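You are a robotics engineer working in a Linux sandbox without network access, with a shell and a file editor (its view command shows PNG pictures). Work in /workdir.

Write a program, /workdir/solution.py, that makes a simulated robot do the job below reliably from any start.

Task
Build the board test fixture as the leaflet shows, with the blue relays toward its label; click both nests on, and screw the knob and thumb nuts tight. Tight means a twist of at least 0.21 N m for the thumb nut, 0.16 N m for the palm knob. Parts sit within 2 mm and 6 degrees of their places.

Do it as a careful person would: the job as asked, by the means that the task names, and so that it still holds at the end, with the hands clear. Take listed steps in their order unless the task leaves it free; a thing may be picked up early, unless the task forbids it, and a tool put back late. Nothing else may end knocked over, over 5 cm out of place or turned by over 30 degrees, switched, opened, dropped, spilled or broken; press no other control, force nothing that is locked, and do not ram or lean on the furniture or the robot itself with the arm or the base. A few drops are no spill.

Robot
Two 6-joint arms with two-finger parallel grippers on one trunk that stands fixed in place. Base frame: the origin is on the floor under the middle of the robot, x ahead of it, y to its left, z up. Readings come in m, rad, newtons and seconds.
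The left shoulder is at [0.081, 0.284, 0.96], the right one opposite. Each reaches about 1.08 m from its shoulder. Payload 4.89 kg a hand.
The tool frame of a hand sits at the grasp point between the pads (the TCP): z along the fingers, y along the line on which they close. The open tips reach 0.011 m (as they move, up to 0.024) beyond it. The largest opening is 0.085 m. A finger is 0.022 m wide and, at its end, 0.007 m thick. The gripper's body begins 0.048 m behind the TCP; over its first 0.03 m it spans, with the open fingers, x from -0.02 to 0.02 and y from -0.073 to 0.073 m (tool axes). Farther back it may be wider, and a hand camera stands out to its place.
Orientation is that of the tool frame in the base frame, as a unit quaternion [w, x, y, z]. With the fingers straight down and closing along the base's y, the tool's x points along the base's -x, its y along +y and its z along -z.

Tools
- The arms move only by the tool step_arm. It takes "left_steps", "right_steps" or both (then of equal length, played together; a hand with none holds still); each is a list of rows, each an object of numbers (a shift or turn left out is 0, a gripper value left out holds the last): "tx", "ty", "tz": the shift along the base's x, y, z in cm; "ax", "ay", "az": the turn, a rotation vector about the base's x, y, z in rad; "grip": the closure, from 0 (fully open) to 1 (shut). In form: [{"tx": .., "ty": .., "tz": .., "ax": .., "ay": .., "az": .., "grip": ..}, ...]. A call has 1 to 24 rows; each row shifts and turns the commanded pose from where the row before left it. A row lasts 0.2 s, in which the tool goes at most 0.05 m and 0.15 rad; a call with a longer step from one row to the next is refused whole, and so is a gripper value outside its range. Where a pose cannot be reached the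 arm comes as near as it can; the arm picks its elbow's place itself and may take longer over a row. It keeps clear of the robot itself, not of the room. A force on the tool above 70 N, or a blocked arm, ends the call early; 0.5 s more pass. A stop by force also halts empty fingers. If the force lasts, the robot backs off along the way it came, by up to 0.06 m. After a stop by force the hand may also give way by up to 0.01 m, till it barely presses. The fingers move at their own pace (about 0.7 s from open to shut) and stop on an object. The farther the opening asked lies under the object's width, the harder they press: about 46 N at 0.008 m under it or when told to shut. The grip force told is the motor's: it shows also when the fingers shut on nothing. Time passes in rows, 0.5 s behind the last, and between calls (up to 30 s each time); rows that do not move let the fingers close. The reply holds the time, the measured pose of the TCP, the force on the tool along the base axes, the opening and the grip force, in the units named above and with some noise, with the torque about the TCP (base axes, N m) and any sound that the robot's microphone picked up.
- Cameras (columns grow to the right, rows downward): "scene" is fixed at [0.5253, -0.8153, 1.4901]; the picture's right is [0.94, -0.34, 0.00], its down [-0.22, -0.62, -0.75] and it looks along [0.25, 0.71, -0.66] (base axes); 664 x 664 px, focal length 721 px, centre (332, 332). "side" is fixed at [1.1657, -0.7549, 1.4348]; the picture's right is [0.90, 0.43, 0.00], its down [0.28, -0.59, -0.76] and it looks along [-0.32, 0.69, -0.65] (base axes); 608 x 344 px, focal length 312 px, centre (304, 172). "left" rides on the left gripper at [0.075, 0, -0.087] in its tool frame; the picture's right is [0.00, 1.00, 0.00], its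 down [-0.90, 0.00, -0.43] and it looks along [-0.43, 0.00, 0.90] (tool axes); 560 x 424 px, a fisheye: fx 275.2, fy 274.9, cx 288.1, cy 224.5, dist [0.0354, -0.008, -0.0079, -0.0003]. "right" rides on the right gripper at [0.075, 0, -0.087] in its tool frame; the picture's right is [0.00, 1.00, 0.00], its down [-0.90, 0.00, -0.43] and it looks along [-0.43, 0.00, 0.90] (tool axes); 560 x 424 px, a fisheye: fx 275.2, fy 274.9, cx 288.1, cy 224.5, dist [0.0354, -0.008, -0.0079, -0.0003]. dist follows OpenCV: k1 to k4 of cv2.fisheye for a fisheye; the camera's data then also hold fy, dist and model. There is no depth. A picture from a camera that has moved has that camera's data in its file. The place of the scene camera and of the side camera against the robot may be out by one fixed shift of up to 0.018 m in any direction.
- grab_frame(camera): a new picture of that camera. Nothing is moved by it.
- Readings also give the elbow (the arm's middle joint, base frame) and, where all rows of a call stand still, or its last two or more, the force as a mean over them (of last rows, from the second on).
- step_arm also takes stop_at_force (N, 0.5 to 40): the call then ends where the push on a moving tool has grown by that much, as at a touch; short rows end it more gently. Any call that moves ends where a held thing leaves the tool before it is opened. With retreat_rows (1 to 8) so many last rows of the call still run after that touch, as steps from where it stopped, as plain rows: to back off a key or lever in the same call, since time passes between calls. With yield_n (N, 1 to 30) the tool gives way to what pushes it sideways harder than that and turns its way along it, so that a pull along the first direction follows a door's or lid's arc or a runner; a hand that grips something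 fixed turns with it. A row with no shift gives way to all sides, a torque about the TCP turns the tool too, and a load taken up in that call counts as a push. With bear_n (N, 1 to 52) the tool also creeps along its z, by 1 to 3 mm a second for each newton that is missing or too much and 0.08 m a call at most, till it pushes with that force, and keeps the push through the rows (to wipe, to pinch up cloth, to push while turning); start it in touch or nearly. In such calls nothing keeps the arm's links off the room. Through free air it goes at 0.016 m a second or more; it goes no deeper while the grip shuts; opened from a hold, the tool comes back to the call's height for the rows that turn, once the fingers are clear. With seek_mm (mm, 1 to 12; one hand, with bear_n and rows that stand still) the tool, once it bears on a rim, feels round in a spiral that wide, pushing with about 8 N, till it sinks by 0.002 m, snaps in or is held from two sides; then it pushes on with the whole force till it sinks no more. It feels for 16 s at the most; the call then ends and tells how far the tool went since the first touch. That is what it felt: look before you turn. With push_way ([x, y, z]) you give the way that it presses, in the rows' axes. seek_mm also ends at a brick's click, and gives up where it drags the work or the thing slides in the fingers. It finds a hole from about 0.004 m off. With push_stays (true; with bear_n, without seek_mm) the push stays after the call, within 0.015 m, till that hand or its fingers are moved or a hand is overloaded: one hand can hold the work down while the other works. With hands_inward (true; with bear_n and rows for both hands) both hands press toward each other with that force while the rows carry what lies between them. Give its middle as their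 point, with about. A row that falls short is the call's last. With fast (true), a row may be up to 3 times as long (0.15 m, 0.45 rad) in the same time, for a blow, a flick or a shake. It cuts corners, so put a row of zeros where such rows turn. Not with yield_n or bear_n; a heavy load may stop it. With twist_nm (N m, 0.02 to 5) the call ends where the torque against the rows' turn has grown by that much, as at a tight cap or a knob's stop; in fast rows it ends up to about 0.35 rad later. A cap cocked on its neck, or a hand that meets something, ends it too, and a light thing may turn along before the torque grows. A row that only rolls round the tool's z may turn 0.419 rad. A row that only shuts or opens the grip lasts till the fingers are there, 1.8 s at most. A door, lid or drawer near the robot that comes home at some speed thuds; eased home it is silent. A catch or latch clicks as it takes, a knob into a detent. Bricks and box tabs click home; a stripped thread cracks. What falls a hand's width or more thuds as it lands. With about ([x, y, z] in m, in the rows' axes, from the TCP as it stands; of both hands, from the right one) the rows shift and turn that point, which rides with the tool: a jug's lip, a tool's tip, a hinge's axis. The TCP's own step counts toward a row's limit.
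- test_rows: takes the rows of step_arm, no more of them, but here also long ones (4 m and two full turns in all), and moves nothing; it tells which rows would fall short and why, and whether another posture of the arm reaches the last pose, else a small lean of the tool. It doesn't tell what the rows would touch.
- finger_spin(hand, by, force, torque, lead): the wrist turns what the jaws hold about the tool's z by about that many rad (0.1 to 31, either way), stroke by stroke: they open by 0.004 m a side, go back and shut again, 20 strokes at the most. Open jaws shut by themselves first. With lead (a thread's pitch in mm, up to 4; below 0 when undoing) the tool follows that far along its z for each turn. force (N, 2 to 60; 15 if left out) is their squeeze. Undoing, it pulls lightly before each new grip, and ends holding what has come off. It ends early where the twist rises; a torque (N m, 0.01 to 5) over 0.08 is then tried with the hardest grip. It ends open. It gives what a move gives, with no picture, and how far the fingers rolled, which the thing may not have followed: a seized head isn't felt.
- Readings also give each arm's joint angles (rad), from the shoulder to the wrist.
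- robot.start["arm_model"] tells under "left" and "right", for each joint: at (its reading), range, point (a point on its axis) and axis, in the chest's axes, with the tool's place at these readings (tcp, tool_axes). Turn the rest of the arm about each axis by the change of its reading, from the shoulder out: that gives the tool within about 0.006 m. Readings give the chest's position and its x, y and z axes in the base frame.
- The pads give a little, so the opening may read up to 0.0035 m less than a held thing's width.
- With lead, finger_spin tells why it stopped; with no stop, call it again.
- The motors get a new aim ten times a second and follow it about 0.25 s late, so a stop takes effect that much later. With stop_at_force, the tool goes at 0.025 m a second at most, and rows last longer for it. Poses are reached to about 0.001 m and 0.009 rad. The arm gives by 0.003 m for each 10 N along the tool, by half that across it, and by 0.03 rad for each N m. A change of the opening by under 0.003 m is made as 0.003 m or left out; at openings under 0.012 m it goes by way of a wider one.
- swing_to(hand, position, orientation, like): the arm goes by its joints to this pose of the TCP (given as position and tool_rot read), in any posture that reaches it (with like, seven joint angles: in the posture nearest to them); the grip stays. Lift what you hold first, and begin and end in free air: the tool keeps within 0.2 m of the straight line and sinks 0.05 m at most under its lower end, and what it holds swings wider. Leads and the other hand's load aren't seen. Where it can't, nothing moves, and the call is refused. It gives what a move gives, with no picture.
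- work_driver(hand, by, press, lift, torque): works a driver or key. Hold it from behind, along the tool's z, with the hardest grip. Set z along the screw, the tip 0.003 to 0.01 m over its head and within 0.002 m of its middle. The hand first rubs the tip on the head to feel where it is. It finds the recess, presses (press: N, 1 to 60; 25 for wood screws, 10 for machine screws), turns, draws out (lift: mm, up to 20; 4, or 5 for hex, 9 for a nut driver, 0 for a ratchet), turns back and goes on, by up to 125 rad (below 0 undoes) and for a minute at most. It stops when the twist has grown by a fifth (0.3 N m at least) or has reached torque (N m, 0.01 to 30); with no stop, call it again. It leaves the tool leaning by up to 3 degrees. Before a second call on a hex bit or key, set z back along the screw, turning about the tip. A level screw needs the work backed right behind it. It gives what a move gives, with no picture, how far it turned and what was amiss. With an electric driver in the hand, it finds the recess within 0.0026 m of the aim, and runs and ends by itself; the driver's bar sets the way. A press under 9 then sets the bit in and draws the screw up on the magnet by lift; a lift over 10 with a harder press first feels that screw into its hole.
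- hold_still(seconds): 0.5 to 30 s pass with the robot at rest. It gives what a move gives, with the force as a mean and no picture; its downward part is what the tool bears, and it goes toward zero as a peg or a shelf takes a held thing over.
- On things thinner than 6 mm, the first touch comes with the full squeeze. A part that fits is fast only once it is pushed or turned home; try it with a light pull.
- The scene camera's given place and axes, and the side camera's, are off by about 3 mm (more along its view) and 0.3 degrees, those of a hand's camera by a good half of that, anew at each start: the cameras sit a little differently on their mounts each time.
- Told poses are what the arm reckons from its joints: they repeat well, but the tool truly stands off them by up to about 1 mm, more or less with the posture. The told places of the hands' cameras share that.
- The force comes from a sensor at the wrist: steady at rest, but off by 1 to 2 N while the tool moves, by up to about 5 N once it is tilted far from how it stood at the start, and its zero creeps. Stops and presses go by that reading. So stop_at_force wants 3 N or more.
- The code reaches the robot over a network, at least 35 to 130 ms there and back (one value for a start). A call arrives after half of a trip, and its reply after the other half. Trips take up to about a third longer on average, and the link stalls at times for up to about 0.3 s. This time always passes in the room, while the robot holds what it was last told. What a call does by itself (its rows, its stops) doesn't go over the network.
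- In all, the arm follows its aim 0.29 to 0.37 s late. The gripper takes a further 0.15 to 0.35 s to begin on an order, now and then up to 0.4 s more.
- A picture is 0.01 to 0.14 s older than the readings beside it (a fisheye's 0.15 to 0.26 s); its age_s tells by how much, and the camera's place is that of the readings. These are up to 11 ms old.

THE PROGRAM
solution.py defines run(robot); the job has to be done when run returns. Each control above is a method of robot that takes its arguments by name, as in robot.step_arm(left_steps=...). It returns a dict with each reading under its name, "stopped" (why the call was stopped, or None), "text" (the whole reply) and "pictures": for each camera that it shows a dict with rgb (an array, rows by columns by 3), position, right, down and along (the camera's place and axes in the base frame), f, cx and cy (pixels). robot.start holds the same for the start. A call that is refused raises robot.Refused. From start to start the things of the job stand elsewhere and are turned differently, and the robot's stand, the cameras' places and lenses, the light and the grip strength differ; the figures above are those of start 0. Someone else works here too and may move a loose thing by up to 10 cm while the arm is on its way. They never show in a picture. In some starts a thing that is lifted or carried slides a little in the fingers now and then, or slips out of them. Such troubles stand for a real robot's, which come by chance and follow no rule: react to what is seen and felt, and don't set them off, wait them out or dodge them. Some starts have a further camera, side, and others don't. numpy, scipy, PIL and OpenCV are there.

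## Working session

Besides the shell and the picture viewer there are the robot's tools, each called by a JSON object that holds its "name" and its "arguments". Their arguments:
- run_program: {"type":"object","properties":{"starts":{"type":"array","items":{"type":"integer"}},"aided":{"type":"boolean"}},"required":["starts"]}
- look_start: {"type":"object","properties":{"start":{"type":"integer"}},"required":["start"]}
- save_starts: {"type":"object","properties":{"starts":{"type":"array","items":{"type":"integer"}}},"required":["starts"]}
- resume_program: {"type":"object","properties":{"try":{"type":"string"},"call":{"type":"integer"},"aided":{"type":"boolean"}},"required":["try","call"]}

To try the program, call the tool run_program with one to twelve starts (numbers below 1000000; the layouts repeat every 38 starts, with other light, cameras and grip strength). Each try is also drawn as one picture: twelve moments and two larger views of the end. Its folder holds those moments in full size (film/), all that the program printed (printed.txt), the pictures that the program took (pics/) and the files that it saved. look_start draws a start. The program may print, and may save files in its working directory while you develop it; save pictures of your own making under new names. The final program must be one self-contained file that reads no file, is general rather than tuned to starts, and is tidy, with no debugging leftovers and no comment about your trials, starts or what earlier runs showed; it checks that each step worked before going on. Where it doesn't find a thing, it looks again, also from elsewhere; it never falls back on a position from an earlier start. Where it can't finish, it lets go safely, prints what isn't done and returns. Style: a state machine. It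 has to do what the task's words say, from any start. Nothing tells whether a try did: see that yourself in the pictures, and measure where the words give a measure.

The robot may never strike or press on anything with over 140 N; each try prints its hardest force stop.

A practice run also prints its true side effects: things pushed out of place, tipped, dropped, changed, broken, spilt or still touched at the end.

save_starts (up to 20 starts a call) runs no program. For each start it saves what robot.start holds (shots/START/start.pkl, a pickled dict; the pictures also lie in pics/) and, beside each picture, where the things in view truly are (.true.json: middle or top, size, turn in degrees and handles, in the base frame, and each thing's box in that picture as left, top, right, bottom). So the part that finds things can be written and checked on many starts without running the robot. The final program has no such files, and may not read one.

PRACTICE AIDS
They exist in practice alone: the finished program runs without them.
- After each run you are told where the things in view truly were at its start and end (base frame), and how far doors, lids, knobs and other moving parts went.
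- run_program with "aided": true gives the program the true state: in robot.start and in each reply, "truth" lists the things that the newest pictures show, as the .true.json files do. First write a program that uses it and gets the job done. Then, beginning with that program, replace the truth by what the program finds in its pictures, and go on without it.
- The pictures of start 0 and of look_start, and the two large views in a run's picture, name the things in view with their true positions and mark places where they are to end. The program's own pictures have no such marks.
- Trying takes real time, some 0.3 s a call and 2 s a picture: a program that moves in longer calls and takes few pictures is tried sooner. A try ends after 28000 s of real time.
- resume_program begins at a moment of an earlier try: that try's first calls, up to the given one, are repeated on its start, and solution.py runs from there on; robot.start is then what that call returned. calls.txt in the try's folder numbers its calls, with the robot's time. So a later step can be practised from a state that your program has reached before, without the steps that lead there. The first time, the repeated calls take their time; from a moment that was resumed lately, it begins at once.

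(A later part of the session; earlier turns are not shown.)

```bash
cd /workdir && cat src/g_plan.py; cat dev/harness.py; cat dev/first.py; cat dev/lib.py; cat dev/ed.py
```

```text
# ---------------------------------------------------------------- planning a grasp

# From roomy to tight: the gap between each open pad and the part, the margin round the hand in mm, and the cost.
ROOM = ((6 * MM, 4, 0), (4 * MM, 2, 0.4), (2.5 * MM, 1, 1.2), (1.5 * MM, 0, 3))
TILTS = np.array([0, 5, -5, 10, -10, 16, -16, 22, -22, 30, -30, 38, -38, 45, -45, 52, -52]) * DEG
STROKE_STEP = 0.14


@dataclass(eq=False)
class Goal:
    """Where a part is to go: onto a seat (in the base's axes), or onto the bench to be gripped anew."""
    pose: np.ndarray
    seat: np.ndarray = None
    cost: float = 0


@dataclass(eq=False)
class Plan:
    """How to move a part; hold is its pose in the tool's axes and pick the tool's pose when it shuts."""
    hand: str
    grip: Grip
    hold: np.ndarray
    pick: np.ndarray
    cost: float
    opening: float = OPEN
    goal: Goal = None
    release: float = OPEN
    taken: bool = False


def holding(grip, pose, tilt, sign=1):
    """The tool's pose on a grip of a part, coming from above and tilted about the line of closing."""
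    closing = sign * pose[:3, :3] @ grip.axis
    down = unit(closing * closing[2] - Z)
    square = frame(np.column_stack([np.cross(closing, down), closing, down]), apply(pose, grip.middle))
    return square @ turn(Y * tilt) @ shift(Z * (9 * MM - tip_length(grip.width)))


@lru_cache(32)
def jaw_sweep(width, opening):
    """The points of the hand, shut on a width and open, with a little added under all but the pads."""
    points = np.vstack([cloud(hand_shape(width)), cloud(hand_shape(opening))])
    return points + 3 * MM * Z * (points[:, 2:] < -0.015)


def lift_needed(space, grip, tool, opening, margin):
    """How far a tool must rise to clear what is round it."""
    return max(0, space.lift(apply(tool, jaw_sweep(grip.width, opening)), margin) + 1.5 * MM)


def too_deep(grip, hold):
    """How far the finger tips reach below the depth that a grip allows."""
    tips = np.array([(8, 0, 0), (-8, 0, 0), (11, 0, -3.4), (-11, 0, -3.4)]) * MM + Z * tip_length(grip.width)
    return max(0, grip.middle[2] - grip.depth - apply(inverse(hold), tips)[:, 2].min())


def gripped_higher(plan, tool, lift):
    """The plan with the pads slid up on the part, as they stand at a tool pose."""
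    up = tool[2, :3] * (1, 0, 1)
    step = up * lift / (up @ up)
    return replace(plan, hold=shift(-step) @ plan.hold, pick=plan.pick @ shift(step))


def total_cost(plan):
    """A plan's cost and, until the part is taken, that of the share of its grip's faces that the pads miss."""
    x, _, z = (apply(plan.hold, plan.grip.face) - Z * tip_length(plan.grip.width)).T / MM
    cover = 1 if plan.taken else np.mean((z < -0.9) & (np.abs(x) < 10) & (np.abs(x) + 0.88 * z < 6.5))
    return plan.cost + 3 * (1 - cover) if cover > 0.33 else np.inf


def possible_picks(part, hand):
    kind, pose = part.kind, part.pose
    if kind.symmetry == ROUND:
        pose = pose @ turn(Z * np.arctan2(pose[2, 1], pose[2, 0]))
    signs = (1, -1) if kind.symmetry == 1 else (1,)
    cants = (0,) if kind.symmetry == ROUND else np.arange(-12, 13, 4) * DEG
    for end, spin, grip, sign in itertools.product(kind.ends(pose), kind.spins(), kind.grips, signs):
        if abs((end @ spin)[2, :3] @ grip.axis) < (0.45 if kind.symmetry == ROUND else 0.8):
            for tilt, cant in itertools.product(TILTS, cants):
                tool, tips = holding(grip, end @ spin, tilt, sign), Z * (tip_length(grip.width) - grip.depth)
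                yield Plan(hand, grip, inverse(tool) @ end @ spin, tool @ shift(tips) @ turn(X * cant) @ shift(-tips),
                           45 * abs(cant) + 40 * abs(grip.middle[0]) + 0.5 * (grip is not kind.grips[0]))


def cleared_pick(space, shape, plan):
    """The best opening and depth with which to take a part, provided that the rest of it is not in the way."""
    options, least = [], too_deep(plan.grip, plan.hold) * ((plan.pick @ plan.hold)[2, 2] > 0.8)
    for spare, margin, cost in ROOM:
        opening = plan.grip.width + 2 * spare
        lift = max(least, lift_needed(space, plan.grip, plan.pick, opening, margin))
        options.append(replace(gripped_higher(plan, plan.pick, lift), opening=opening, cost=plan.cost + cost))
    plan = min(options, key=total_cost)
    fingers = apply(inverse(plan.hold), cloud(hand_shape(plan.grip.width + 2 * MM)))
    fingers = fingers[np.linalg.norm(fingers - shape.middle, axis=1) < shape.radius]
    return replace(plan, cost=np.inf) if any(solid.contains(fingers).any() for solid in shape.solids) else plan


def place_lifts(space, plan, goal):
    tool = goal.pose @ inverse(plan.hold)
    return [lift_needed(space, plan.grip, tool, plan.grip.width + 2 * spare, margin) for spare, margin, _ in ROOM]


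def cleared_place(kind, plan, goal, lifts):
    """The best way to fit the hand in at a goal: by letting go early or, before the pick, by gripping higher."""
    options, drop = [], (15 * plan.taken if goal.seat is None else kind.drop + 1.5 * plan.taken) * MM
    for (spare, _, cost), lift in zip(ROOM, lifts):
        placed = replace(plan, goal=goal, release=plan.grip.width + 2 * spare)
        for early in {min(lift, drop), 0}:
            if not plan.taken or lift == early:
                higher = gripped_higher(placed, goal.pose @ inverse(plan.hold), lift - early)
                options.append(replace(higher, cost=plan.cost + cost + 400 * early))
    return min(options, key=total_cost, default=replace(plan, cost=np.inf))


def cheapest(space, kind, plans, goals):
    """The best pairing of one hand's picks with goals, or None; clearances are worked out only as needed."""
    def strain(tools, height):
        return np.maximum(space.strain(plans[0].hand, tools), space.strain(plans[0].hand, raised(tools, height)))

    if plans and not plans[0].taken:
        strains = strain(np.array([plan.pick for plan in plans]), 0.035)
        plans = [replace(plan, cost=plan.cost + cost) for plan, cost in zip(plans, strains) if cost < np.inf]
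    if not plans or not goals:
        return None
    places = np.array([goal.pose for goal in goals]) @ inverse(np.array([plan.hold for plan in plans]))[:, None]
    placing = 1.5 * strain(places, (kind.lead_in + 6) * MM) + [goal.cost for goal in goals]
    bounds = placing + [[plan.cost] for plan in plans]
    chosen, least, picks, lifts = None, 999, {}, {}
    for i, k in zip(*np.unravel_index(np.argsort(bounds, None), bounds.shape)):
        if bounds[i, k] > least - 0.1:
            break
        if i not in picks:
            plan = plans[i] if plans[i].taken else cleared_pick(space, kind.shape, plans[i])
            picks[i] = plan, total_cost(plan), (plan.hold.round(4) + 0).tobytes()
        plan, cost, hold = picks[i]
        if cost + placing[i, k] < least - 0.1:
            if (hold, k) not in lifts:
                lifts[hold, k] = place_lifts(space, plan, goals[k])
            plan = cleared_place(kind, replace(plan, cost=plan.cost + placing[i, k]), goals[k], lifts[hold, k])
            if total_cost(plan) < least and (plan.taken or lift_needed(space, plan.grip, plan.pick, plan.opening, 0) < 0.7 * MM):
                chosen, least = plan, total_cost(plan)
    return chosen


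def seat_goals(world, kind):
    return [Goal(world.base.pose @ seat @ spin, seat @ spin) for seat in world.free_seats(kind) for spin in kind.spins()]


def bench_goals(world, space, kind, near):
    """Poses on a free place within both hands' reach, by preference upright or with the top toward the robot."""
    spots = apply(world.leaflet, grid(np.arange(-0.5, 0.5, 0.01), np.arange(-0.39, -0.1, 0.01), [0]))
    crowding = sum(space.under(spots, round(kind.shape.radius / MM) + margin) > BENCH + MM for margin in (10, 35, 60))
    remoteness = np.max([np.linalg.norm(spots - ARM_AXIS[hand], axis=1) for hand in HANDS], 0)
    spot = spots[np.argmin(crowding ** 2 + 15 * np.maximum(remoteness, 0.78) + np.linalg.norm(spots - near, axis=1))]
    goals = []
    for tip in [0 * X, 180 * X, *(angle * axis for angle in (50, 88) for axis in (X, -X, Y, -Y))]:
        rest = turn(tip * DEG) @ shift(-kind.shape.middle)
        rest = raised(rest, -apply(rest, kind.shape.corners)[:, 2].min())
        cost = abs(tip.sum()) / 4 + 300 * apply(rest, cloud(kind.shape))[:, 2].mean()
        poses = [shift(spot) @ turn(Z * yaw * DEG) @ rest for yaw in range(0, 360, 30)]
        goals += [Goal(pose, cost=cost + 5 * max(pose[:2, 2] @ unit(spot[:2]), -0.5)) for pose in poses]
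    return goals


def plan_move(world, part, shunned, to_seat=True):
    """The best plan to take a part to a seat or to a free place; picks like the shunned ones come last."""
    space = Space(world, part)
    goals = seat_goals(world, part.kind) if to_seat else bench_goals(world, space, part.kind, part.middle)
    options = []
    for hand in HANDS:
        plans = list(possible_picks(part, hand))
        for plan, pick in itertools.product(plans, shunned):
            plan.cost += 2 * (np.abs((plan.pick - pick) * (1, 1, 1, 15)).max() < 0.3)
        options.append(cheapest(space, part.kind, plans, goals))
    return min(filter(None, options), key=total_cost, default=None)


def ways_out(world, part):
    """Level shifts that a part is free to make, each with the room that it would then have, the roomiest first."""
    points, others, ways = apply(part.pose, cloud(part.kind.shape)), world.bodies(part), []
    sunk = np.minimum(distance_to(others, points), 0) - 1.5 * MM
    space = Space(world, part)
    for heading in np.arange(0, 360, 20) * DEG:
        steps = np.arange(1, 11)[:, None] * 4 * MM * turn(Z * heading)[:3, 0]
        free = list(itertools.takewhile(lambda step: (distance_to(others, points + step) > sunk).all(), steps))
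        if len(free) > 1 and world.on_bench(part.middle + 2 * free[-1]):
            walls = [space.under(part.middle + free[-1], margin) - points[:, 2].min() for margin in (10, 20, 30, 40, 55)]
            ways.append((0.1 * len(free) - np.sqrt(ramp(np.array(walls), 0, 0.06)).sum(), free[-1]))
    return ranked(ways)


def plan_drag(world, part, shunned):
    """A hand, a pose of its shut fingers on top of a part, and the shift by which to draw it into the open."""
    without, including, ways, options = Space(world, part), Space(world), ways_out(world, part)[:8], []
    outline = cloud(hand_shape(0), 3 * MM)
    outline = np.vstack([outline[outline[:, 2] > 0.012], cloud(hand_shape(0), 9 * MM)])
    leans = [0 * X, *(turn(Z * way)[:3, 0] * lean for lean, way in grid((15, 32, 50), range(0, 360, 45)) * DEG)]
    turns = np.array([tool_pose((0, 0, 0), heading * DEG, lean) for heading in range(0, 360, 30) for lean in leans])
    turns = turns @ shift(-Z * tip_length(0))
    for offset in grid(*[np.linspace(-1, 1, 5) * (0.3 * part.kind.shape.radius + 8 * MM)] * 2, [0]):
        tools = shift(part.middle + offset) @ turns
        points = apply(tools, outline)
        depths = including.under(points, 0) - points[..., 2]
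        touch, contact = depths.max(1), points[np.arange(len(tools)), depths.argmax(1)]
        room = touch - without.lift(points, 1)
        tools[:, 2, 3] += touch
        costs = (2 * np.linalg.norm((contact - part.middle)[:, :2], axis=1) / part.kind.shape.radius + ramp(room, 0.01, 0)
                 + 200 * (contact[:, 2] - points[..., 2].min(1))
                 + sum(np.abs((tools - tried) * (1, 1, 1, 15)).max((1, 2)) < 0.5 for tried in shunned))
        for hand in HANDS:
            cost = np.where(room > 2 * MM, costs + 0.3 * without.strain(hand, tools), np.inf)
            for k, (merit, way) in itertools.product(np.argsort(cost)[:min(6, np.isfinite(cost).sum())], ways):
                course = np.array([shift(way * share) for share in np.linspace(0.15, 1, 6)]) @ tools[k]
                if without.lift(apply(course, outline), 0).max() < -2 * MM:
                    options.append((merit - cost[k] - 0.1 * without.strain(hand, course[-1]), hand, tools[k], way))
    return best(option for option in options if np.isfinite(option[0]))[1:]


def plan_stroke(world, kind, seat):
    """A hand and the longest run of its tool poses that turn a seated knob or nut clockwise, leaning if it must."""
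    grip, seated, space, options = kind.grips[0], world.base.pose @ seat, Space(world), []
    for hand, tilt in itertools.product(HANDS, TILTS[:11]):
        tool = holding(grip, seated, tilt)
        tool = raised(tool, too_deep(grip, inverse(tool) @ seated))
        tools = seated @ np.array([turn(-Z * angle) for angle in np.arange(0, 13, STROKE_STEP)]) @ inverse(seated) @ tool
        free = (np.isfinite(space.strain(hand, tools) + space.strain(hand, raised(tools, 0.03)))
                & (space.lift(apply(tools, cloud(hand_shape(grip.width + 9 * MM))), 2) < -MM))
        run = max(np.split(np.arange(len(free)), np.flatnonzero(~free)), key=len)[1:]
        if len(run) > 4:
            options.append((len(run) / (1 + 6 * abs(tilt)) - space.strain(hand, tools[run]).mean(), hand, tools[run]))
    if not options:
        raise Setback(f"no way to turn the {kind.name}")
    return best(options)[1:]
"""Logs states; used by dev solution.py and for offline replay."""
import lib,time,traceback
from lib import *
from rec import Rec,read
def lean(t): return np.arccos(np.clip(-t[2,2],-1,1))/DEG
def short(p): return f"{p.hand[0]} c{total_cost(p):.1f} lean{lean(p.pick):.0f}/{lean(p.goal.pose@inverse(p.hold)):.0f} g{(p.opening-p.grip.width)*500:.0f}/{(p.release-p.grip.width)*500:.0f}{' RELAY' if p.goal.seat is None else ''}" if p else 'NONE'
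def r1(v): return np.round(v,1).tolist()
OPT={}
STATES='find_bench survey choose search study drag grasp carry insert push_home release set_down press_on screw check audit follow tighten recover withdraw'.split()
def snap(J,R,name):
    W=J.world;A=J.arms;P=J.plan
    th=lambda t:t and (t.kind.name,t.pose,t.score,t.sharpness)
    d=dict(n=R.n,state=name,leaflet=W.leaflet,cartons=[b[0].solids[0].rings for b in W.scenery[1:]],things=[th(t) for t in W.things],fitted=[(k.name,p) for k,p in W.fitted],
      part=th(J.part),kind=J.kind and J.kind.name,plan=P and (P.hand,P.grip.__dict__,P.hold,P.pick,P.cost,P.opening,P.goal.__dict__,P.release),
      arms={k:v for k,v in A.__dict__.items() if k not in('robot','reading','told_mounts') and not callable(v)},tm={h:[np.median(v,0)]*5 if v else [] for h,v in A.told_mounts.items()},
      job={k:v for k,v in J.__dict__.items() if k not in('arms','world','kind','part','plan','views') and not callable(v)},views=[getattr(v,'n',0) for v in J.views])
    with open('snaps.pkl','ab') as f: pickle.dump(d,f)
def snaps(run,start):
    from rec import folder
    f=open(folder(run,start)+'/snaps.pkl','rb');L=[]
    while True:
        try: L.append(pickle.load(f))
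        except EOFError: return L
def restore(J,d):
    W=J.world;K={k.name:k for k in KINDS.values()};W.leaflet=d['leaflet']
    W.scenery=[(LEAFLET,W.leaflet)]+[(Shape([Solid(r/MM,'card')]),W.leaflet) for r in d['cartons']]
    W.things=[Thing(K[t[0]],*t[1:]) for t in d['things']]
    if d['fitted']:
        W.assemble([(K[k],p) for k,p in d['fitted']])
    J.kind=K.get(d['kind']);t=d['part']
    J.part=t and next((x for x in W.things if np.array_equal(x.pose,t[1])),Thing(K[t[0]],*t[1:]))
    if d['plan']:
        p=d['plan'];g=Grip.__new__(Grip);g.__dict__=p[1];J.plan=Plan(p[0],g,*p[2:6],Goal(**p[6]),p[7])
    J.arms.__dict__.update(d['arms']);J.arms.told_mounts=d['tm'];J.__dict__.update(d['job'])
def at_call(run,start,n,state=None,out=sys.stdout):
    """A Job as it stood at the last state that began at or before call n, on the recorded replies."""
    d=[d for d in snaps(run,start) if d['n']<=n and state in(None,d['state'])][-1]
    R=Replay(run,start,9999);J=make(R,out);restore(J,d);R.n=d['n']
    J.arms.reading=[r for c,k,r in R.L[:R.n+1] if c!='grab_frame'][-1]
    def view(i,load=()):
        keep=R.n,J.arms.reading;R.n=i-1;J.arms.reading=[r for c,k,r in R.L[:i] if c!='grab_frame'][-1]
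        v=J.arms.look(R.L[i][1]['camera'],load);R.n,J.arms.reading=keep;return v
    J.view=view;J.pics=lambda a,b:[i for i in range(a,min(b+1,len(R.L))) if R.L[i][0]=='grab_frame']
    J.views=[view(i) for i in d['views'][-3:] if i];J.state=d['state']
    return J
def make(R,out):
    J=Job(R);t0=time.process_time();T0=time.time()
    def log(*a): print(f'[{R.n}]',*a,file=out,flush=True)
    J.log=log
    def vs(k,pose):
        T=[t for t in getattr(R,'truth',[]) if t['name'].split()[-1]==k.name.split()[-1] and (k.name.split()[-1]!='plate' or t['name']==k.name)];m=apply(pose,k.shape.middle)
        if not T: return ''
        t=min(T,key=lambda t:np.linalg.norm(m-t['centre']));d=(m-t['centre'])*1e3;tilt=np.arccos(np.clip(pose[2,2],-1,1))/DEG
        if np.abs(d).max()>40 and k.name in('nest','thumb nut'): return ''
        if k.reversible and abs(180-tilt-t['tilt'])<abs(tilt-t['tilt']): tilt=180-tilt
        return ('ERR' if np.abs(d).max()>2.5 or abs(tilt-t['tilt'])>4 else 'err')+f"({d[0]:.0f},{d[1]:.0f},{d[2]:.0f};{tilt:.0f}/{t['tilt']})"
    def wrap(name):
        f=getattr(J,name)
        def g():
            J.state=name
            if isinstance(R,Rec): snap(J,R,name)
            try: n=f()
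            except Setback as e: log(name,'SETBACK',e,(J.arms.reading['stopped'] or '')[:90]);raise
            except Exception as e: log(name,'CRASH',traceback.format_exc()[-700:]);raise
            x=''
            if name=='survey': x=[(t.kind.name.split()[-1],round(float(t.score),2)) for t in J.world.things if t.score<CERTAIN],len(J.world.things),J.world.leaflet[:2,3]
            if name=='study': x=f'{J.kind.name} {r1(J.part.middle*1e3)} up{J.part.pose[2,2]:.2f} s{J.part.score:.2f} {short(J.plan) if n.__name__=="grasp" else ""} {vs(J.part.kind,J.part.pose)} cpu{time.process_time()-t0:.0f} t{J.arms.reading["time"]:.0f} real{(time.time()-T0)/60:.0f}'
            if name=='choose' and J.kind and J.kind.name==OPT.get('stop'): n=J.withdraw
            if name=='study' and OPT.get('quick') and J.kind.twist: lib.THREAD_PITCH=.012;J.turn_tight=lambda k,s:J.arms.jaws(J.hand,.04)
            if name=='choose' and OPT.get('quick') and not J.kind: n=J.withdraw
            if name in('insert','push_home'): x=f'h{J.height_over_goal()*1e3:.1f} clicks{J.arms.clicks}'
            if x or name in('search','follow','audit','recover','set_down','press_on','drag','withdraw'): log(name,'>',n and n.__name__,x,[(r1(t.middle*1e3),round(float(t.score),2)) for t in J.world.all(J.kind) if t.sharpness<1100 or t.score<.65] if name in('search','follow') else '')
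            return n
        g.__name__=name;setattr(J,name,g)
    for s in STATES:
        if hasattr(J,s): wrap(s)
    def after(obj,name,fn):
        f=getattr(obj,name)
        def g(*a,**k):
            b=J.world.base and J.world.base.pose
            r=f(*a,**k);fn(r,b,*a,**k);return r
        setattr(obj,name,g)
    after(J,'track_base',lambda r,b,*a:log('  base',r and r1(mm(gap(b,r.pose))),match.last))
    after(J.arms,'bear',lambda r,b,h,f,**k:log('  SEEK' if k else '  bear',f,J.plan and r1(mm(gap(J.over_goal(0),J.arms.tool(h)))),J.arms.reading.get('heard')))
    after(J,'lower',lambda r,b,*a:log('  lower',bool(r),J.plan and r1(mm(gap(J.over_goal(0),J.arms.tool(J.hand))))))
    def sat(r,b,k,seat,V,least):
        W=J.world;O=[(BASE,b),*((d.shape,b@p) for d,p in W.fitted if p is not seat)]
        log('  sits' if r and least>.4 else '  SITS',bool(r),k.name,len(V),round(match(k.shape,b@seat,V,O),2),'empty',[round(float(match(k.shape,b@p,V,W.bodies())),2) for p in W.free_seats(k)],vs(k,b@seat))
    after(J.world,'sits',sat)
    after(J,'turn_tight',lambda r,b,k,s:log('  tight',k.name,f'lean{lean(s[0]):.0f} n{len(s)} t{J.arms.reading["time"]:.0f} real{(time.time()-T0)/60:.0f}'))
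    after(J.arms,'call',lambda r,b,*a,**k:(J.arms.reading.get('heard') not in(None,'snap') and log('  HEARD',J.arms.reading.get('heard')),[log('  SHORT',J.state,v) for x,v in J.arms.reading.items() if 'out of reach' in x]))
    after(J.arms,'look',lambda r,*a:setattr(r,'n',R.n))
    if not hasattr(lib,'_sih'): lib._sih=lib.seen_in_hand
    lib.seen_in_hand=lib._sih
    after(lib,'seen_in_hand',lambda r,b,k,h,v,o:log('  hold',r1(mm(gap(h,r))),round(match(k.shape,v.tool@r,[v],o),2),vs(k,v.tool@r)))
    return J
def run(robot):
    J=make(Rec(robot),open('log.txt','w'))
    if 'resume' in OPT:
        run,start,n=OPT['resume'];d=[d for d in snaps(run,start) if d['n']==n][0];restore(J,d);J.find_bench=getattr(J,d['state']);J.setbacks=0
    if 'drop' in OPT: sabotage(J,np.random.default_rng(int(robot.start['left_position'][0]*1e4)))
    J.run()
def sabotage(J,rng):
    """Dev only: opens the jaws somewhere on a carry, to practise picking dropped parts up."""
    play=J.arms.play;seen={}
    def f(paths,**k):
        key=len(J.world.fitted);h=J.hand
        if J.state=='carry' and J.holding:
            if key not in seen: seen[key]=rng.random()<OPT['drop'].get(J.kind.name,OPT['drop'].get('*',0))
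            P=paths[h];far=np.linalg.norm((P[-1]-J.arms.aim[h])[:2,3])
            if seen[key] and far>.015 and (rng.random()<.75 or np.linalg.norm((P[-1]-J.over_goal(0))[:2,3])<.005):
                seen[key]=False;cut=min(rng.integers(1,len(P)-1)+2,24);rows=[J.arms._row(h,p,1) for p in P[:cut]]
                rows[max(len(rows)-3,0)]['grip']=max(0,1-(J.plan.grip.width+.012)/OPEN)
                J.arms.call('step_arm',**{h+'_steps':rows});J.log('  DROP',J.kind.name,r1(J.arms.tool(h)[:3,3]*1e3))
                return J.arms.jaws(h,J.plan.grip.width-.01)
        return play(paths,**k)
    J.arms.play=f
class End(BaseException): pass
class Replay:
    class Refused(Exception): pass
    def __init__(s,run,start,upto): s.L=read(run,start);s.start=s.L[0][2];s.n=0;s.upto=min(upto,len(s.L)-1)
    def __getattr__(s,name):
        def call(**k):
            if s.n>=s.upto: raise End
            s.n+=1
            if s.L[s.n][0]!=name: print('diverged at',s.n);raise End
            s.truth=s.L[s.n][2].get('truth') or [];return s.L[s.n][2]
        return call
def replay(run,start,upto,out=None):
    J=make(Replay(run,start,upto),out or open('/dev/null','w'))
    try: J.run()
    except End: pass
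    return J
"""Keeps the first views of runs as small pickles."""
import sys;sys.path.insert(0,'/workdir/dev')
from harness import *
def keep(run):
  for d in sorted(glob.glob(f'/workdir/runs/{int(run):03d}_*')):
    st=int(d.split('start')[-1]);n=[s['n'] for s in snaps(run,st) if s['state']=='choose'][0]
    P=[(i,h,dict(p,rgb=cv2.imencode('.png',p['rgb'])[1]),{h+'_gripper_width':r[h+'_gripper_width']}) for i,h,p,r in pics(run,st) if i<=n]
    pickle.dump(P,open(f'/workdir/first/{st}.pkl','wb'))
def first(st,count=99):
    P=[(i,h,dict(p,rgb=cv2.imdecode(p['rgb'],1)),r) for i,h,p,r in pickle.load(open(f'/workdir/first/{st}.pkl','rb'))][:count]
    C={h:np.median([View(h,p,told(p)@inverse(MOUNT),MOUNT,.085).cast for i,g,p,r in P if g==h],0) for h in HANDS}
    return [View(h,p,told(p)@inverse(MOUNT),MOUNT,.085,C[h]) for i,h,p,r in P]
ALL=lambda:sorted(int(os.path.basename(f)[:-4]) for f in glob.glob('/workdir/first/*.pkl'))
if __name__=='__main__':
    for r in sys.argv[1:]: keep(r)
import glob,pickle,json,time,sys
import os
for _f in sorted(glob.glob('/workdir/'+os.environ.get('SRC','src')+'/*.py')): exec(compile(open(_f).read(),_f,'exec'))
np.set_printoptions(precision=2,suppress=True,linewidth=170)
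def told(p): return frame(Rotation.from_matrix(np.c_[p['right'],p['down'],p['along']]).as_matrix(),p['position'])
def truth(i):
    T={}
    for c in ['scene','left','right','side']:
        for t in json.load(open(f'/workdir/shots/{i%38}/pics/000_{c}.true.json'))['things']: T[(t['name'],tuple(t['centre']))]=t
    return list(T.values())
def overlay(view,bodies,size=420,others=None,pad=8,box=None,hand=True,text=''):
    pts=[]
    for k,(s,p) in enumerate(bodies):
        idx,pa,w=seen_edges(view,s,p,(others if others is not None else bodies[:k]+bodies[k+1:]))
        pts.append(np.c_[view.project(apply(p,s.points[idx])),w])
    pts=np.vstack(pts) if pts else np.zeros((0,3))
    if box is None:
        c=np.clip(view.project(apply(bodies[0][1],bodies[0][0].corners)),0,view.size)
        lo,hi=c.min(0)-pad,c.max(0)+pad;m=(lo+hi)/2;r=(hi-lo).max()/2;box=(*(m-r),*(m+r))
    sc=size/(box[2]-box[0])
    im=cv2.warpAffine(view.rgb,np.array([[sc,0,-sc*box[0]],[0,sc,-sc*box[1]]]),(size,int(round(sc*(box[3]-box[1])))),flags=cv2.INTER_CUBIC)
    for x,y,w in pts: cv2.circle(im,(int((x-box[0])*sc*8),int((y-box[1])*sc*8)),8 if sc>1.5 else 4,(255,0,255) if w==1 else (0,255,255),-1,cv2.LINE_AA,3)
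    cv2.putText(im,text,(4,14),0,.45,(255,255,0),1)
    return im
def save(ims,cols=4,f='/workdir/v/a.png'):
    ims=list(ims);H=max(i.shape[0] for i in ims);W=max(i.shape[1] for i in ims)
    ims=[np.pad(i,((0,H-i.shape[0]),(0,W-i.shape[1]),(0,0))) for i in ims]
    while len(ims)%cols: ims.append(ims[0]*0)
    cv2.imwrite(f,np.vstack([np.hstack(ims[i:i+cols]) for i in range(0,len(ims),cols)])[...,::-1])
def pics(run,start='*'):
    from rec import read
    out=[];last=None
    for i,(n,k,r) in enumerate(read(run,start)):
        if n=='grab_frame': h=k['camera'];out.append((i,h,r['pictures'][h],last))
        else: last=r
    return out
def mounts(P):
    M={}
    for h in HANDS:
        O=[]
        for i,g,p,r in [x for x in P if x[1]==h and x[3][h+'_gripper_width']>.084][:5]:
            v=View(h,p,told(p)@inverse(MOUNT),MOUNT,r[h+'_gripper_width'])
            O.append((inverse(v.tool)@fit(*v.riders[0],[v],leeway((3,3,3),(.01,.01,.01)),6*MM))[:3,3])
        M[h]=shift(-np.median(O,0))@MOUNT if O else MOUNT
    return M
def views(run,start='*',sel=None):
    P=pics(run,start);M=mounts(P);V=[]
    C={h:np.median([View(h,p,told(p)@inverse(MOUNT),MOUNT,r[h+'_gripper_width']).cast for i,g,p,r in [x for x in P if x[1]==h][:8]]or[np.ones(3)],0) for h in HANDS}
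    for i,h,p,r in P:
        if sel is None or i in sel:
            v=View(h,p,told(p)@inverse(MOUNT),M[h],r[h+'_gripper_width'],C[h]);v.n=i;v.hand=h;V.append(v)
    return V
def at(x,y,yaw,z=BENCH): return shift((x,y,z))@turn(Z*yaw*DEG)
def mm(g): return np.r_[g[:3]*1e3,g[3:]/DEG]
import glob
def sub(a,b,n=1):
    fs=[f for f in sorted(glob.glob('/workdir/src/*.py')) if a in open(f).read()]
    c=sum(open(f).read().count(a) for f in fs)
    if c!=n: print('!!! COUNT',c,repr(a[:70]));return
    for f in fs: s=open(f).read();open(f,'w').write(s.replace(a,b))
def fn(name,new):
    """Replaces a function or method by name."""
    import ast
    hits=[]
    for f in sorted(glob.glob('/workdir/src/*.py')):
        s=open(f).read();T=ast.parse(s)
        for top in T.body:
            for n in [top]+(top.body if isinstance(top,ast.ClassDef) else []):
                if isinstance(n,(ast.FunctionDef,ast.ClassDef)) and name in(n.name,f'{top.name}.{n.name}'): hits.append((f,s,n))
    if len(hits)!=1: print('!!! HITS',len(hits),name);return
    f,s,n=hits[0];L=s.split('\n');a=min([n.lineno]+[d.lineno for d in n.decorator_list])-1
    L[a:n.end_lineno+(0 if new else 1 if n.col_offset else 2)]=new.strip('\n').split('\n') if new else []
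    open(f,'w').write('\n'.join(L))
```

```bash
cd /workdir && cat src/h_job.py
```

```text
# ---------------------------------------------------------------- the job

# Where the hands first look for the leaflet: x, y and heading of the left hand, then of the right.
LOOKOUTS = (((0.5, 0.28, 0), (0.55, -0.5, -0.3)), ((0.66, 0.17, -0.3), (0.7, -0.2, 0)),
            ((0.6, 0.25, 0.4), (0.62, -0.38, -0.7)), ((0.5, 0.1, 0), (0.45, -0.3, -0.2)))
CLOSE_UPS = ((0.025, 0.04, 0.085), (0.025, -0.04, 0.085))
ROUND_ABOUT = ((0.03, 0.07, 0.15), (0.03, -0.07, 0.15), (0.1, 0, 0.13), (-0.01, 0, 0.12))
MOST_SETBACKS, MOST_SETBACKS_IN_ALL = 16, 90
THREAD_PITCH = 1.1 * MM
TWIST_RESERVE = 0.17


class Setback(Exception):
    """A step did not work as planned."""


class Job:
    """A state machine: each state does one step, checks it, and returns the next state."""

    def __init__(self, robot):
        self.arms, self.world = Arms(robot), World()
        self.hand = self.kind = self.part = self.plan = self.seat = self.last_seen = None
        self.holding = self.shaken = self.lost = self.finished = False
        self.views, self.shunned, self.unsearched = [], [], []
        self.free_thread = self.setbacks = self.setbacks_in_all = 0

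    def run(self):
        state = self.find_bench
        while state:
            try:
                state = state()
            except Exception as trouble:
                print(f"{state.__name__}: {trouble}")
                self.setbacks, self.setbacks_in_all = self.setbacks + 1, self.setbacks_in_all + 1
                state = self.recover if self.patience() > -4 else None
        missing = [kind.name for kind in STEPS for _ in self.world.free_seats(kind)]
        print("The fixture is built." if self.finished else "Not done: " + ", ".join([*missing, "tightening the nuts"]))

    def patience(self):
        return min(MOST_SETBACKS - self.setbacks, MOST_SETBACKS_IN_ALL - self.setbacks_in_all)

    # ------------------------------------------------------------ states: finding

    def find_bench(self):
        for lookout in LOOKOUTS:
            self.arms.play({hand: self.arms.path(hand, [tool_pose((x, y, 1.06), heading) @ turn(-0.4 * Y)] * 3)
                            for hand, (x, y, heading) in zip(HANDS, lookout)})
            self.views += [self.arms.look(hand) for hand in HANDS]
            if len(self.views) > 2:
                self.world.leaflet = find_leaflet(self.views)
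                if match(LEAFLET, self.world.leaflet, self.views) > 0.38:
                    return self.survey
        return None

    def survey(self):
        world = self.world
        for spot in self.bench_spots(5, 2):
            self.views += self.peek(spot, (0.02, 0, 0.21))
        views = [self.arms.develop(view.hand, view.picture, view.tool, view.width) for view in self.views]
        world.leaflet = fit(LEAFLET, world.leaflet, views, LEVEL, 15 * MM)
        world.scenery = [(LEAFLET, world.leaflet), *find_cartons(views, world.leaflet)]
        world.update(views, KINDS.values())
        return self.choose

    def choose(self):
        """Picks the next part, first of all one that has fallen on the fixture."""
        world, kind = self.world, self.world.due
        if kind is not self.kind:
            self.kind, self.shunned, self.unsearched, self.setbacks = kind, [], [], 0
        if self.patience() <= 0:
            return self.withdraw
        if self.lost:
            return self.follow
        if not world.base or kind and not world.all(kind):
            return self.search
        if not kind:
            return self.tighten
        self.part = max(world.all(kind), key=lambda part: (min(part.score, CERTAIN) + 0.1 * world.on_fixture(part)
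                                                           - 0.06 * self.failures(part)))
        return self.audit if self.shaken and not world.on_fixture(self.part) else self.study

    def follow(self):
        """Looks round the place where a part went missing."""
        self.lost = False
        self.scan([(self.last_seen, offset) for offset in ROUND_ABOUT], lambda: not self.world.lacks(self.kind))
        return self.choose

    def search(self):
        """Looks over all the bench, outward from where a part last went missing, and then again from lower down."""
        world = self.world
        if not self.unsearched:
            start = self.bench_spots(1, 1)[0] if self.last_seen is None else self.last_seen
            for spots, offset in ((self.bench_spots(5, 2), (0.05, 0.03, 0.19)), (self.bench_spots(9, 4), (0.03, 0, 0.11))):
                self.unsearched += [(spot, offset) for spot in sorted(spots, key=lambda spot: np.linalg.norm(spot - start))]
        if self.scan(self.unsearched, lambda: world.base and (self.holding or not self.kind or world.all(self.kind))):
            return self.carry if self.holding else self.choose
        self.setbacks += MOST_SETBACKS // 3
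        raise Setback("nothing found")

    def study(self):
        """Looks closely at the chosen part and its neighbours, and plans how to move it."""
        world, kind, spot = self.world, self.kind, self.part.middle
        draft = plan_move(world, self.part, self.shunned)
        world.forget(self.part)
        world.update(self.close_ups(spot, [draft.hand] if draft else HANDS), [kind], spot)
        world.try_pose(kind, self.part.pose, self.views)
        part = min(world.all(kind), key=lambda part: np.linalg.norm(part.middle - spot), default=None)
        if not world.base or not part or np.linalg.norm(part.middle - spot) > 0.025:
            self.setbacks += 0.5
            self.last_seen, self.lost = spot, self.part.score > CERTAIN and world.lacks(kind)
            return self.choose
        self.part, seat = part, world.seat_under(part)
        if seat is not None and part.score > CERTAIN:
            return self.fasten(seat, (inverse(world.base.pose @ seat) @ part.pose)[2, 3])
        by_way_of_bench = self.shaken and kind.long
        self.shaken = world.on_fixture(part)
        self.plan = (not by_way_of_bench and plan_move(world, part, self.shunned)
                     or plan_move(world, part, self.shunned, to_seat=False))
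        return self.grasp if self.plan and self.failures(part) % 3 < 2 else self.drag

    # ------------------------------------------------------------ states: moving a part

    def grasp(self):
        plan, part, arms = self.plan, self.part, self.arms
        shape, others = part.kind.shape, self.world.bodies(part)
        self.shunned.append(plan.pick)
        arms.jaws(plan.hand, plan.opening)
        self.travel(plan.hand, raised(plan.pick, 0.035))
        views, own = [*self.views, self.look()], part.pose[:3, :3]
        spin = 0.01 if part.kind.symmetry == ROUND else 3
        pose = fit(shape, part.pose, views, leeway((2, 2, 1), (0.3, 0.3, spin), own), 3 * MM, others)
        pose = fit(shape, pose, views[-1:], leeway((0.4, 0.4, 0.05), (0.01, 0.01, 0.01)), 2 * MM, others)
        if match(shape, pose, views[-1:], others) < 0.4 * part.score:
            self.last_seen = part.middle
            raise Setback(f"the {part.kind.name} has moved")
        pick = pose @ inverse(part.pose) @ plan.pick
        self.go(raised(pick, 0.03), pick, stride=0.01, stop_at_force=6)
        self.expect_at(pick, 3.5 * MM)
        arms.jaws(plan.hand, plan.grip.width - 10 * MM)
        if abs(arms.width(plan.hand) - plan.grip.width) > 3.5 * MM:
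            raise Setback(f"the fingers missed the {part.kind.name}")
        plan.hold = shift((inverse(arms.tool(plan.hand)) @ pick)[:3, 3] * (1, 0, 1)) @ plan.hold
        self.world.forget(part)
        self.holding = True
        if self.go(raised(arms.aim[plan.hand], 0.03), stride=0.01, stop_at_force=12):
            self.holding = False
            self.world.things.append(part)
            raise Setback(f"the {part.kind.name} is stuck")
        return self.carry if plan.goal.seat is not None else self.set_down

    def drag(self):
        """Draws a part that cannot be gripped toward the open, under the tips of the shut fingers."""
        hand, *course = plan_drag(self.world, self.part, self.shunned)
        self.shunned.append(course[0] if hand else shift(self.part.middle))
        if not hand:
            raise Setback(f"no way to get at the {self.kind.name}")
        tool, way = course
        self.arms.jaws(hand, 0)
        self.travel(hand, raised(tool, 8 * MM))
        self.lower(2 * MM, 4)
        pressed = raised(self.arms.tool(hand), -1.8 * MM)
        self.go(shift(0.05 * way) @ pressed, shift(way) @ pressed, stride=5 * MM, stop_at_force=16)
        self.rise()
        self.part.pose = shift(way / 2) @ self.part.pose
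        self.setbacks += 0.5
        return self.choose

    def carry(self):
        """Brings the part beside its seat, to see the fixture as it now stands, and then over it."""
        world, kind = self.world, self.kind
        if not world.base:
            return self.search
        if not self.aim_at(seat_goals(world, kind)):
            return self.set_down
        hover = self.over_goal((kind.lead_in + 15) * MM)
        inward = np.sign(hover[:3, 1] @ (ARM_AXIS[self.hand] - hover[:3, 3])) or 1
        self.cross(self.hand, hover @ shift(Y * inward * (0.7 * kind.shape.radius + 0.015)))
        self.views = [self.look()]
        if not self.track_base(self.views, 7 * MM):
            return self.search
        self.travel(self.hand, self.over_goal((kind.lead_in + 5) * MM))
        self.views.append(self.look())
        return self.insert if self.track_base(self.views, 2.5 * MM) else self.search

    def insert(self):
        """Lowers the part onto its seat, and feels for the seat if it stops too high."""
        kind, rest = self.kind, self.kind.rest * MM
        highest = max(rest, min(place_lifts(Space(self.world), self.plan, self.plan.goal))) + 2.2 * MM
        self.go(self.over_goal((kind.lead_in + 2) * MM))
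        for _ in range(3):
            if not self.lower(self.height_over_goal() - rest, 5 if kind.twist else 8):
                raise Setback(f"the {kind.name} met no seat")
            if self.height_over_goal() < highest:
                return self.push_home if kind.clicks else self.release
            self.arms.bear(self.hand, 12, seek_mm=3.5)
            self.expect_held()
            if kind.drop > 5:
                highest = max(highest, (kind.lead_in - 8) * MM)
        raise Setback(f"the {kind.name} does not go in")

    def push_home(self):
        for force in (18, 28, 36):
            if not self.has_clicked():
                self.arms.bear(self.hand, force)
        return self.release

    def release(self):
        height = self.height_over_goal()
        self.let_go(Z)
        self.world.things.append(self.part)
        return self.fasten(self.plan.goal.seat, height)

    def set_down(self):
        """Stands the held part on a free place of the bench."""
        part, near = self.part, self.plan.goal.pose[:3, 3]
        self.cross(self.hand, self.arms.aim[self.hand])
        self.look()
        if not self.aim_at(bench_goals(self.world, Space(self.world), part.kind, near)):
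            raise Setback(f"no place for the {part.kind.name}")
        self.travel(self.hand, self.over_goal(10 * MM))
        self.lower(10 * MM, 4)
        self.let_go(-self.arms.aim[self.hand][:3, 2])
        part.pose = self.plan.goal.pose
        self.world.things.append(part)
        self.setbacks += 0.5
        return self.choose

    # ------------------------------------------------------------ states: fastening

    def fasten(self, seat, height):
        """Chooses the state that follows once a part stands at some height over its seat."""
        self.seat, self.free_thread = seat, height - 1.2 * MM
        self.part.pose = self.world.base.pose @ seat
        if self.kind.clicks and not self.has_clicked():
            return self.press_on
        return self.screw if self.kind.twist else self.check

    def press_on(self):
        """Presses a nest's rim down with the finger tips until it clicks."""
        plan = plan_move(self.world, self.part, [])
        if not plan:
            raise Setback("no way to press on the nest")
        self.arms.jaws(plan.hand, plan.grip.width - 11 * MM)
        self.travel(plan.hand, raised(plan.pick, 0.025))
        self.lower(0.015, 8)
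        for force in (25, 40, 52):
            self.arms.bear(self.hand, force)
            if self.has_clicked():
                self.rise()
                return self.check
        raise Setback("the nest does not click")

    def screw(self):
        """Spins a knob or nut down its free thread with a light grip; the nuts are tightened once both are on."""
        kind, angle = self.kind, 2 * np.pi * self.free_thread / THREAD_PITCH
        stroke = self.reach_for(kind, self.seat)
        pace = 3 if stroke[0, 2, 2] < -0.999 else 1
        while angle > 0.5:
            poses = stroke[:int(angle / STROKE_STEP) + 1:pace]
            self.pinch(kind, 3.3 * MM)
            stopped = self.arms.play({self.hand: [*poses[1:], poses[-1]]}, fast=pace > 1, twist_nm=0.25)
            self.wind_back(kind, poses[:self.nearest(poses) + 1], fast=pace > 1)
            angle -= angle if stopped else (len(poses) - 1) * pace * STROKE_STEP
        if len(kind.places) == 1:
            self.turn_tight(kind, stroke)
        self.rise()
        return self.check

    def check(self):
        """Looks whether the part sits in its place."""
        self.world.forget(self.part)
        self.world.assemble([*self.world.fitted, (self.kind, self.seat)])
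        self.confirm(self.kind, self.seat, [self.look()])
        return self.choose

    def audit(self):
        """Looks whether a mishap has knocked anything out of its seat, as long as no plate holds it there."""
        world = self.world
        if world.fitted and not any(kind.long for kind, _ in world.fitted):
            views = self.close_ups(world.base.middle, HANDS, ROUND_ABOUT[:3])
            if not self.track_base(views, 7 * MM):
                return self.search
            for kind, seat in world.fitted:
                self.confirm(kind, seat, views)
        self.shaken = False
        return self.choose

    def tighten(self):
        """Tightens one nut, the other, and the first once more."""
        for kind, seat in self.world.fitted[-1:] + self.world.fitted[-2:]:
            self.turn_tight(kind, self.reach_for(kind, seat))
            self.rise()
        self.finished = True
        return self.withdraw

    # ------------------------------------------------------------ states: troubles and the end

    def recover(self):
        """Backs the hand off upward, and has a part that it still holds put down."""
        self.shaken = True
        if self.hand and not self.holding and self.arms.reading[self.hand + "_grasp_force"] > 5:
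            self.arms.jaws(self.hand, self.arms.width(self.hand) + 8 * MM)
        if self.hand:
            self.cross(self.hand, raised(self.arms.aim[self.hand], 0.02))
        if not self.world.scenery:
            return self.find_bench
        return self.set_down if self.holding else self.choose

    def withdraw(self):
        self.cross(self.hand, PARKED[self.hand])
        return None

    # ------------------------------------------------------------ moves

    def go(self, *goals, **options):
        stopped = self.arms.move(self.hand, *goals, **options)
        self.expect_held()
        return stopped

    def expect_held(self):
        """Notices a lost part and notes where to look for it."""
        slipped = "left the tool" in (self.arms.reading["stopped"] or "")
        if self.holding and (slipped or self.arms.width(self.hand) < self.plan.grip.width - 5 * MM):
            self.holding, self.lost, self.unsearched = False, True, []
            self.last_seen = np.r_[self.arms.tool(self.hand)[:2, 3], BENCH + 0.02]
            self.shunned.pop()
            raise Setback(f"the {self.part.kind.name} slipped out")

    def expect_at(self, tool, tolerance=6 * MM):
        off = gap(tool, self.arms.tool(self.hand))
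        if np.linalg.norm(off[:3]) > tolerance or np.linalg.norm(off[3:]) > 3 * DEG:
            raise Setback(f"the {self.hand} hand was held up")

    def cross(self, hand, goal):
        """Takes a hand over everything to above a pose, with the other hand out of its way."""
        if hand != self.hand and goal is not PARKED[hand]:
            self.cross(OTHER[hand], PARKED[OTHER[hand]])
        self.hand = hand
        bodies = [(hand_shape(round(self.arms.width(hand), 2)), frame()), *self.load()]
        outline = np.vstack([apply(pose, cloud(shape, 0.02)) for shape, pose in bodies])
        route = Space(self.world).route(hand, self.arms.aim[hand], goal, outline)
        for leg in route[:1], route[1:]:
            if np.abs(gap(self.arms.aim[hand], leg[-1])).max() > 2 * MM:
                self.go(*leg)
                self.expect_at(leg[-1])

    def travel(self, hand, goal):
        self.cross(hand, goal)
        if np.abs(gap(self.arms.aim[hand], goal)[:3]).max() > MM:
            self.go(goal, stride=0.02, stop_at_force=8)
            self.expect_at(goal)

    def lower(self, distance, force):
        """Goes straight down, a little farther than needed, and tells whether the tool met something."""
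        return self.go(raised(self.arms.aim[self.hand], -distance - 9 * MM), stride=3 * MM, stop_at_force=force)

    def rise(self, way=Z):
        self.go(within_reach(self.hand, shift(0.03 * way) @ self.arms.aim[self.hand]), stride=0.01)

    def let_go(self, way):
        self.arms.jaws(self.hand, self.plan.release)
        self.holding = False
        self.rise(way)

    def aim_at(self, goals):
        """Chooses among goals for the part as it now lies in the hand."""
        plan = cheapest(Space(self.world), self.part.kind, [replace(self.plan, cost=0, taken=True)], goals)
        self.plan = plan or self.plan
        return plan

    def over_goal(self, height):
        goal = self.plan.goal
        if goal.seat is not None:
            goal.pose = self.world.base.pose @ goal.seat
        return raised(goal.pose, height) @ inverse(self.plan.hold)

    def height_over_goal(self):
        return self.arms.tool(self.hand)[2, 3] - self.over_goal(0)[2, 3]

    def has_clicked(self):
        return self.arms.clicks > sum(kind.clicks for kind, _ in self.world.fitted)

    # ------------------------------------------------------------ turning

    def reach_for(self, kind, seat):
        """Sets the open fingers round a knob or nut and returns the stroke with which they can turn it."""
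        base = self.world.base.pose
        hand, stroke = plan_stroke(self.world, kind, seat)
        self.arms.jaws(hand, kind.grips[0].width + 9 * MM)
        self.travel(hand, raised(stroke[0], 0.03))
        if not self.track_base([self.look()], 3 * MM):
            raise Setback("the fixture has moved")
        stroke = self.world.base.pose @ inverse(base) @ stroke
        self.go(raised(stroke[0], 0.025), stroke[0], stride=0.01, stop_at_force=6)
        self.expect_at(stroke[0], 2.5 * MM)
        return stroke

    def pinch(self, kind, squeeze):
        self.arms.jaws(self.hand, kind.grips[0].width - squeeze)
        if self.arms.width(self.hand) < kind.grips[0].width - 4.5 * MM:
            raise Setback(f"the fingers missed the {kind.name}")

    def wind_back(self, kind, poses, **options):
        self.arms.jaws(self.hand, kind.grips[0].width + 9 * MM)
        self.arms.play({self.hand: [*poses[-2::-1], poses[0]]}, **options)
        if np.abs(gap(poses[0], self.arms.tool(self.hand))[:3]).max() > MM:
            self.go(poses[0])
        self.expect_at(poses[0], 2.5 * MM)

    def nearest(self, poses):
        """Which pose of a stroke the hand has got to, by the roll of its wrist."""
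        roll = Posture(self.hand, self.arms.tool(self.hand)).roll
        return np.abs(Posture(self.hand, np.array(poses)).roll - roll).argmin()

    def turn_tight(self, kind, stroke):
        """Turns on, in small steps wherever the thread resists, until the wrist feels the twist at rest."""
        arms, hand, patience = self.arms, self.hand, 6
        fine = [nudged(a, gap(a, b) * share) for a, b in zip(stroke, stroke[1:]) for share in (0, 0.5)]
        for _ in range(int(60 / (len(stroke) * STROKE_STEP)) + 1):
            idle, at = arms.torque(hand)[2], 0
            self.pinch(kind, 10 * MM)
            while at < len(fine) - 2:
                if patience:
                    stopped, at = arms.play({hand: [fine[at + 1]] * 2}), at + 1
                else:
                    run = fine[at + 2:at + 21:2]
                    stopped = arms.play({hand: run + run[-1:]}, twist_nm=0.15)
                    at = self.nearest(fine) if stopped else at + 2 * len(run)
                felt = arms.torque(hand)[2] - idle
                if felt >= kind.twist + TWIST_RESERVE:
                    arms.jaws(hand, kind.grips[0].width + 9 * MM)
                    return
                patience = 9 if stopped or abs(felt) > 0.2 else max(patience - 1, 0)
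            self.wind_back(kind, stroke[:-1])
        raise Setback(f"the {kind.name} does not tighten")

    # ------------------------------------------------------------ looks

    def load(self):
        return [(self.part.kind.shape, self.plan.hold)] if self.holding else []

    def look(self):
        """Takes a picture, and sees in it how a held part lies in the fingers."""
        view = self.arms.look(self.hand, self.load())
        if self.holding:
            self.plan.hold = seen_in_hand(self.part.kind, self.plan.hold, view, self.world.bodies())
        return view

    def peek(self, target, offset, hands=HANDS, earlier=()):
        """A list with the view of a target, or an empty one if no hand gets a view of it."""
        found = Space(self.world).viewpoint([self.hand] if self.holding else hands, target, offset, earlier)
        if not found:
            return []
        if not self.holding and self.arms.width(found[0]) < OPEN - MM:
            self.cross(found[0], self.arms.aim[found[0]])
            self.arms.jaws(found[0], OPEN)
        self.cross(*found)
        return [self.look()]

    def close_ups(self, spot, hands, offsets=CLOSE_UPS):
        self.views = []
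        for offset in offsets:
            self.views += self.peek(spot, offset, hands, self.views)
        return self.views

    def scan(self, stations, found):
        """Works off a list of places to look at until what is missing is found, and tells whether it was."""
        views = []
        while stations:
            views = views[-2:] + self.peek(*stations.pop(0), earlier=views[-2:])
            self.world.update(views, [self.kind] * (not self.holding))
            if found():
                return True
        return False

    def confirm(self, kind, seat, views):
        """Looks closer at a fitted part that views leave in doubt, and counts it as loose if it is not in its seat."""
        world, spot = self.world, apply(self.world.base.pose @ seat, kind.shape.middle)
        if not world.sits(kind, seat, views, 0.55):
            views = self.close_ups(spot, HANDS)
            if not self.track_base(views, 3 * MM) or not world.sits(kind, seat, views, 0.33):
                world.assemble([done for done in world.fitted if done[1] is not seat])
                self.last_seen, self.lost, self.unsearched = spot, True, []
                raise Setback(f"the {kind.name} is not in its place")

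    def track_base(self, views, search):
        """Refits the fixture; forgets it if it is no longer there."""
        base = self.world.base
        shape, others = base.kind.shape, self.world.bodies(base)
        base.pose = fit(shape, aligned(base.pose, Z, Z), views, leeway((5, 5, 1), (0.2, 0.2, 2)), search, others)
        if match(shape, base.pose, views, others) < 0.4:
            self.world.forget(base)
        return self.world.base

    def bench_spots(self, columns, rows):
        """Points that cover the bench, in a zigzag from left to right."""
        across, back = (np.arange(columns) + 0.5) / columns * 1.1 - 0.55, (np.arange(rows) + 0.5) / rows * 0.48 - 0.46
        return [apply(self.world.leaflet, np.array([x, y, 0])) for k, x in enumerate(across) for y in back[::(-1) ** k]]

    def failures(self, part):
        return sum(np.linalg.norm((pick[:3, 3] - part.middle)[:2]) < 0.015 for pick in self.shunned)


def run(robot):
    Job(robot).run()
```

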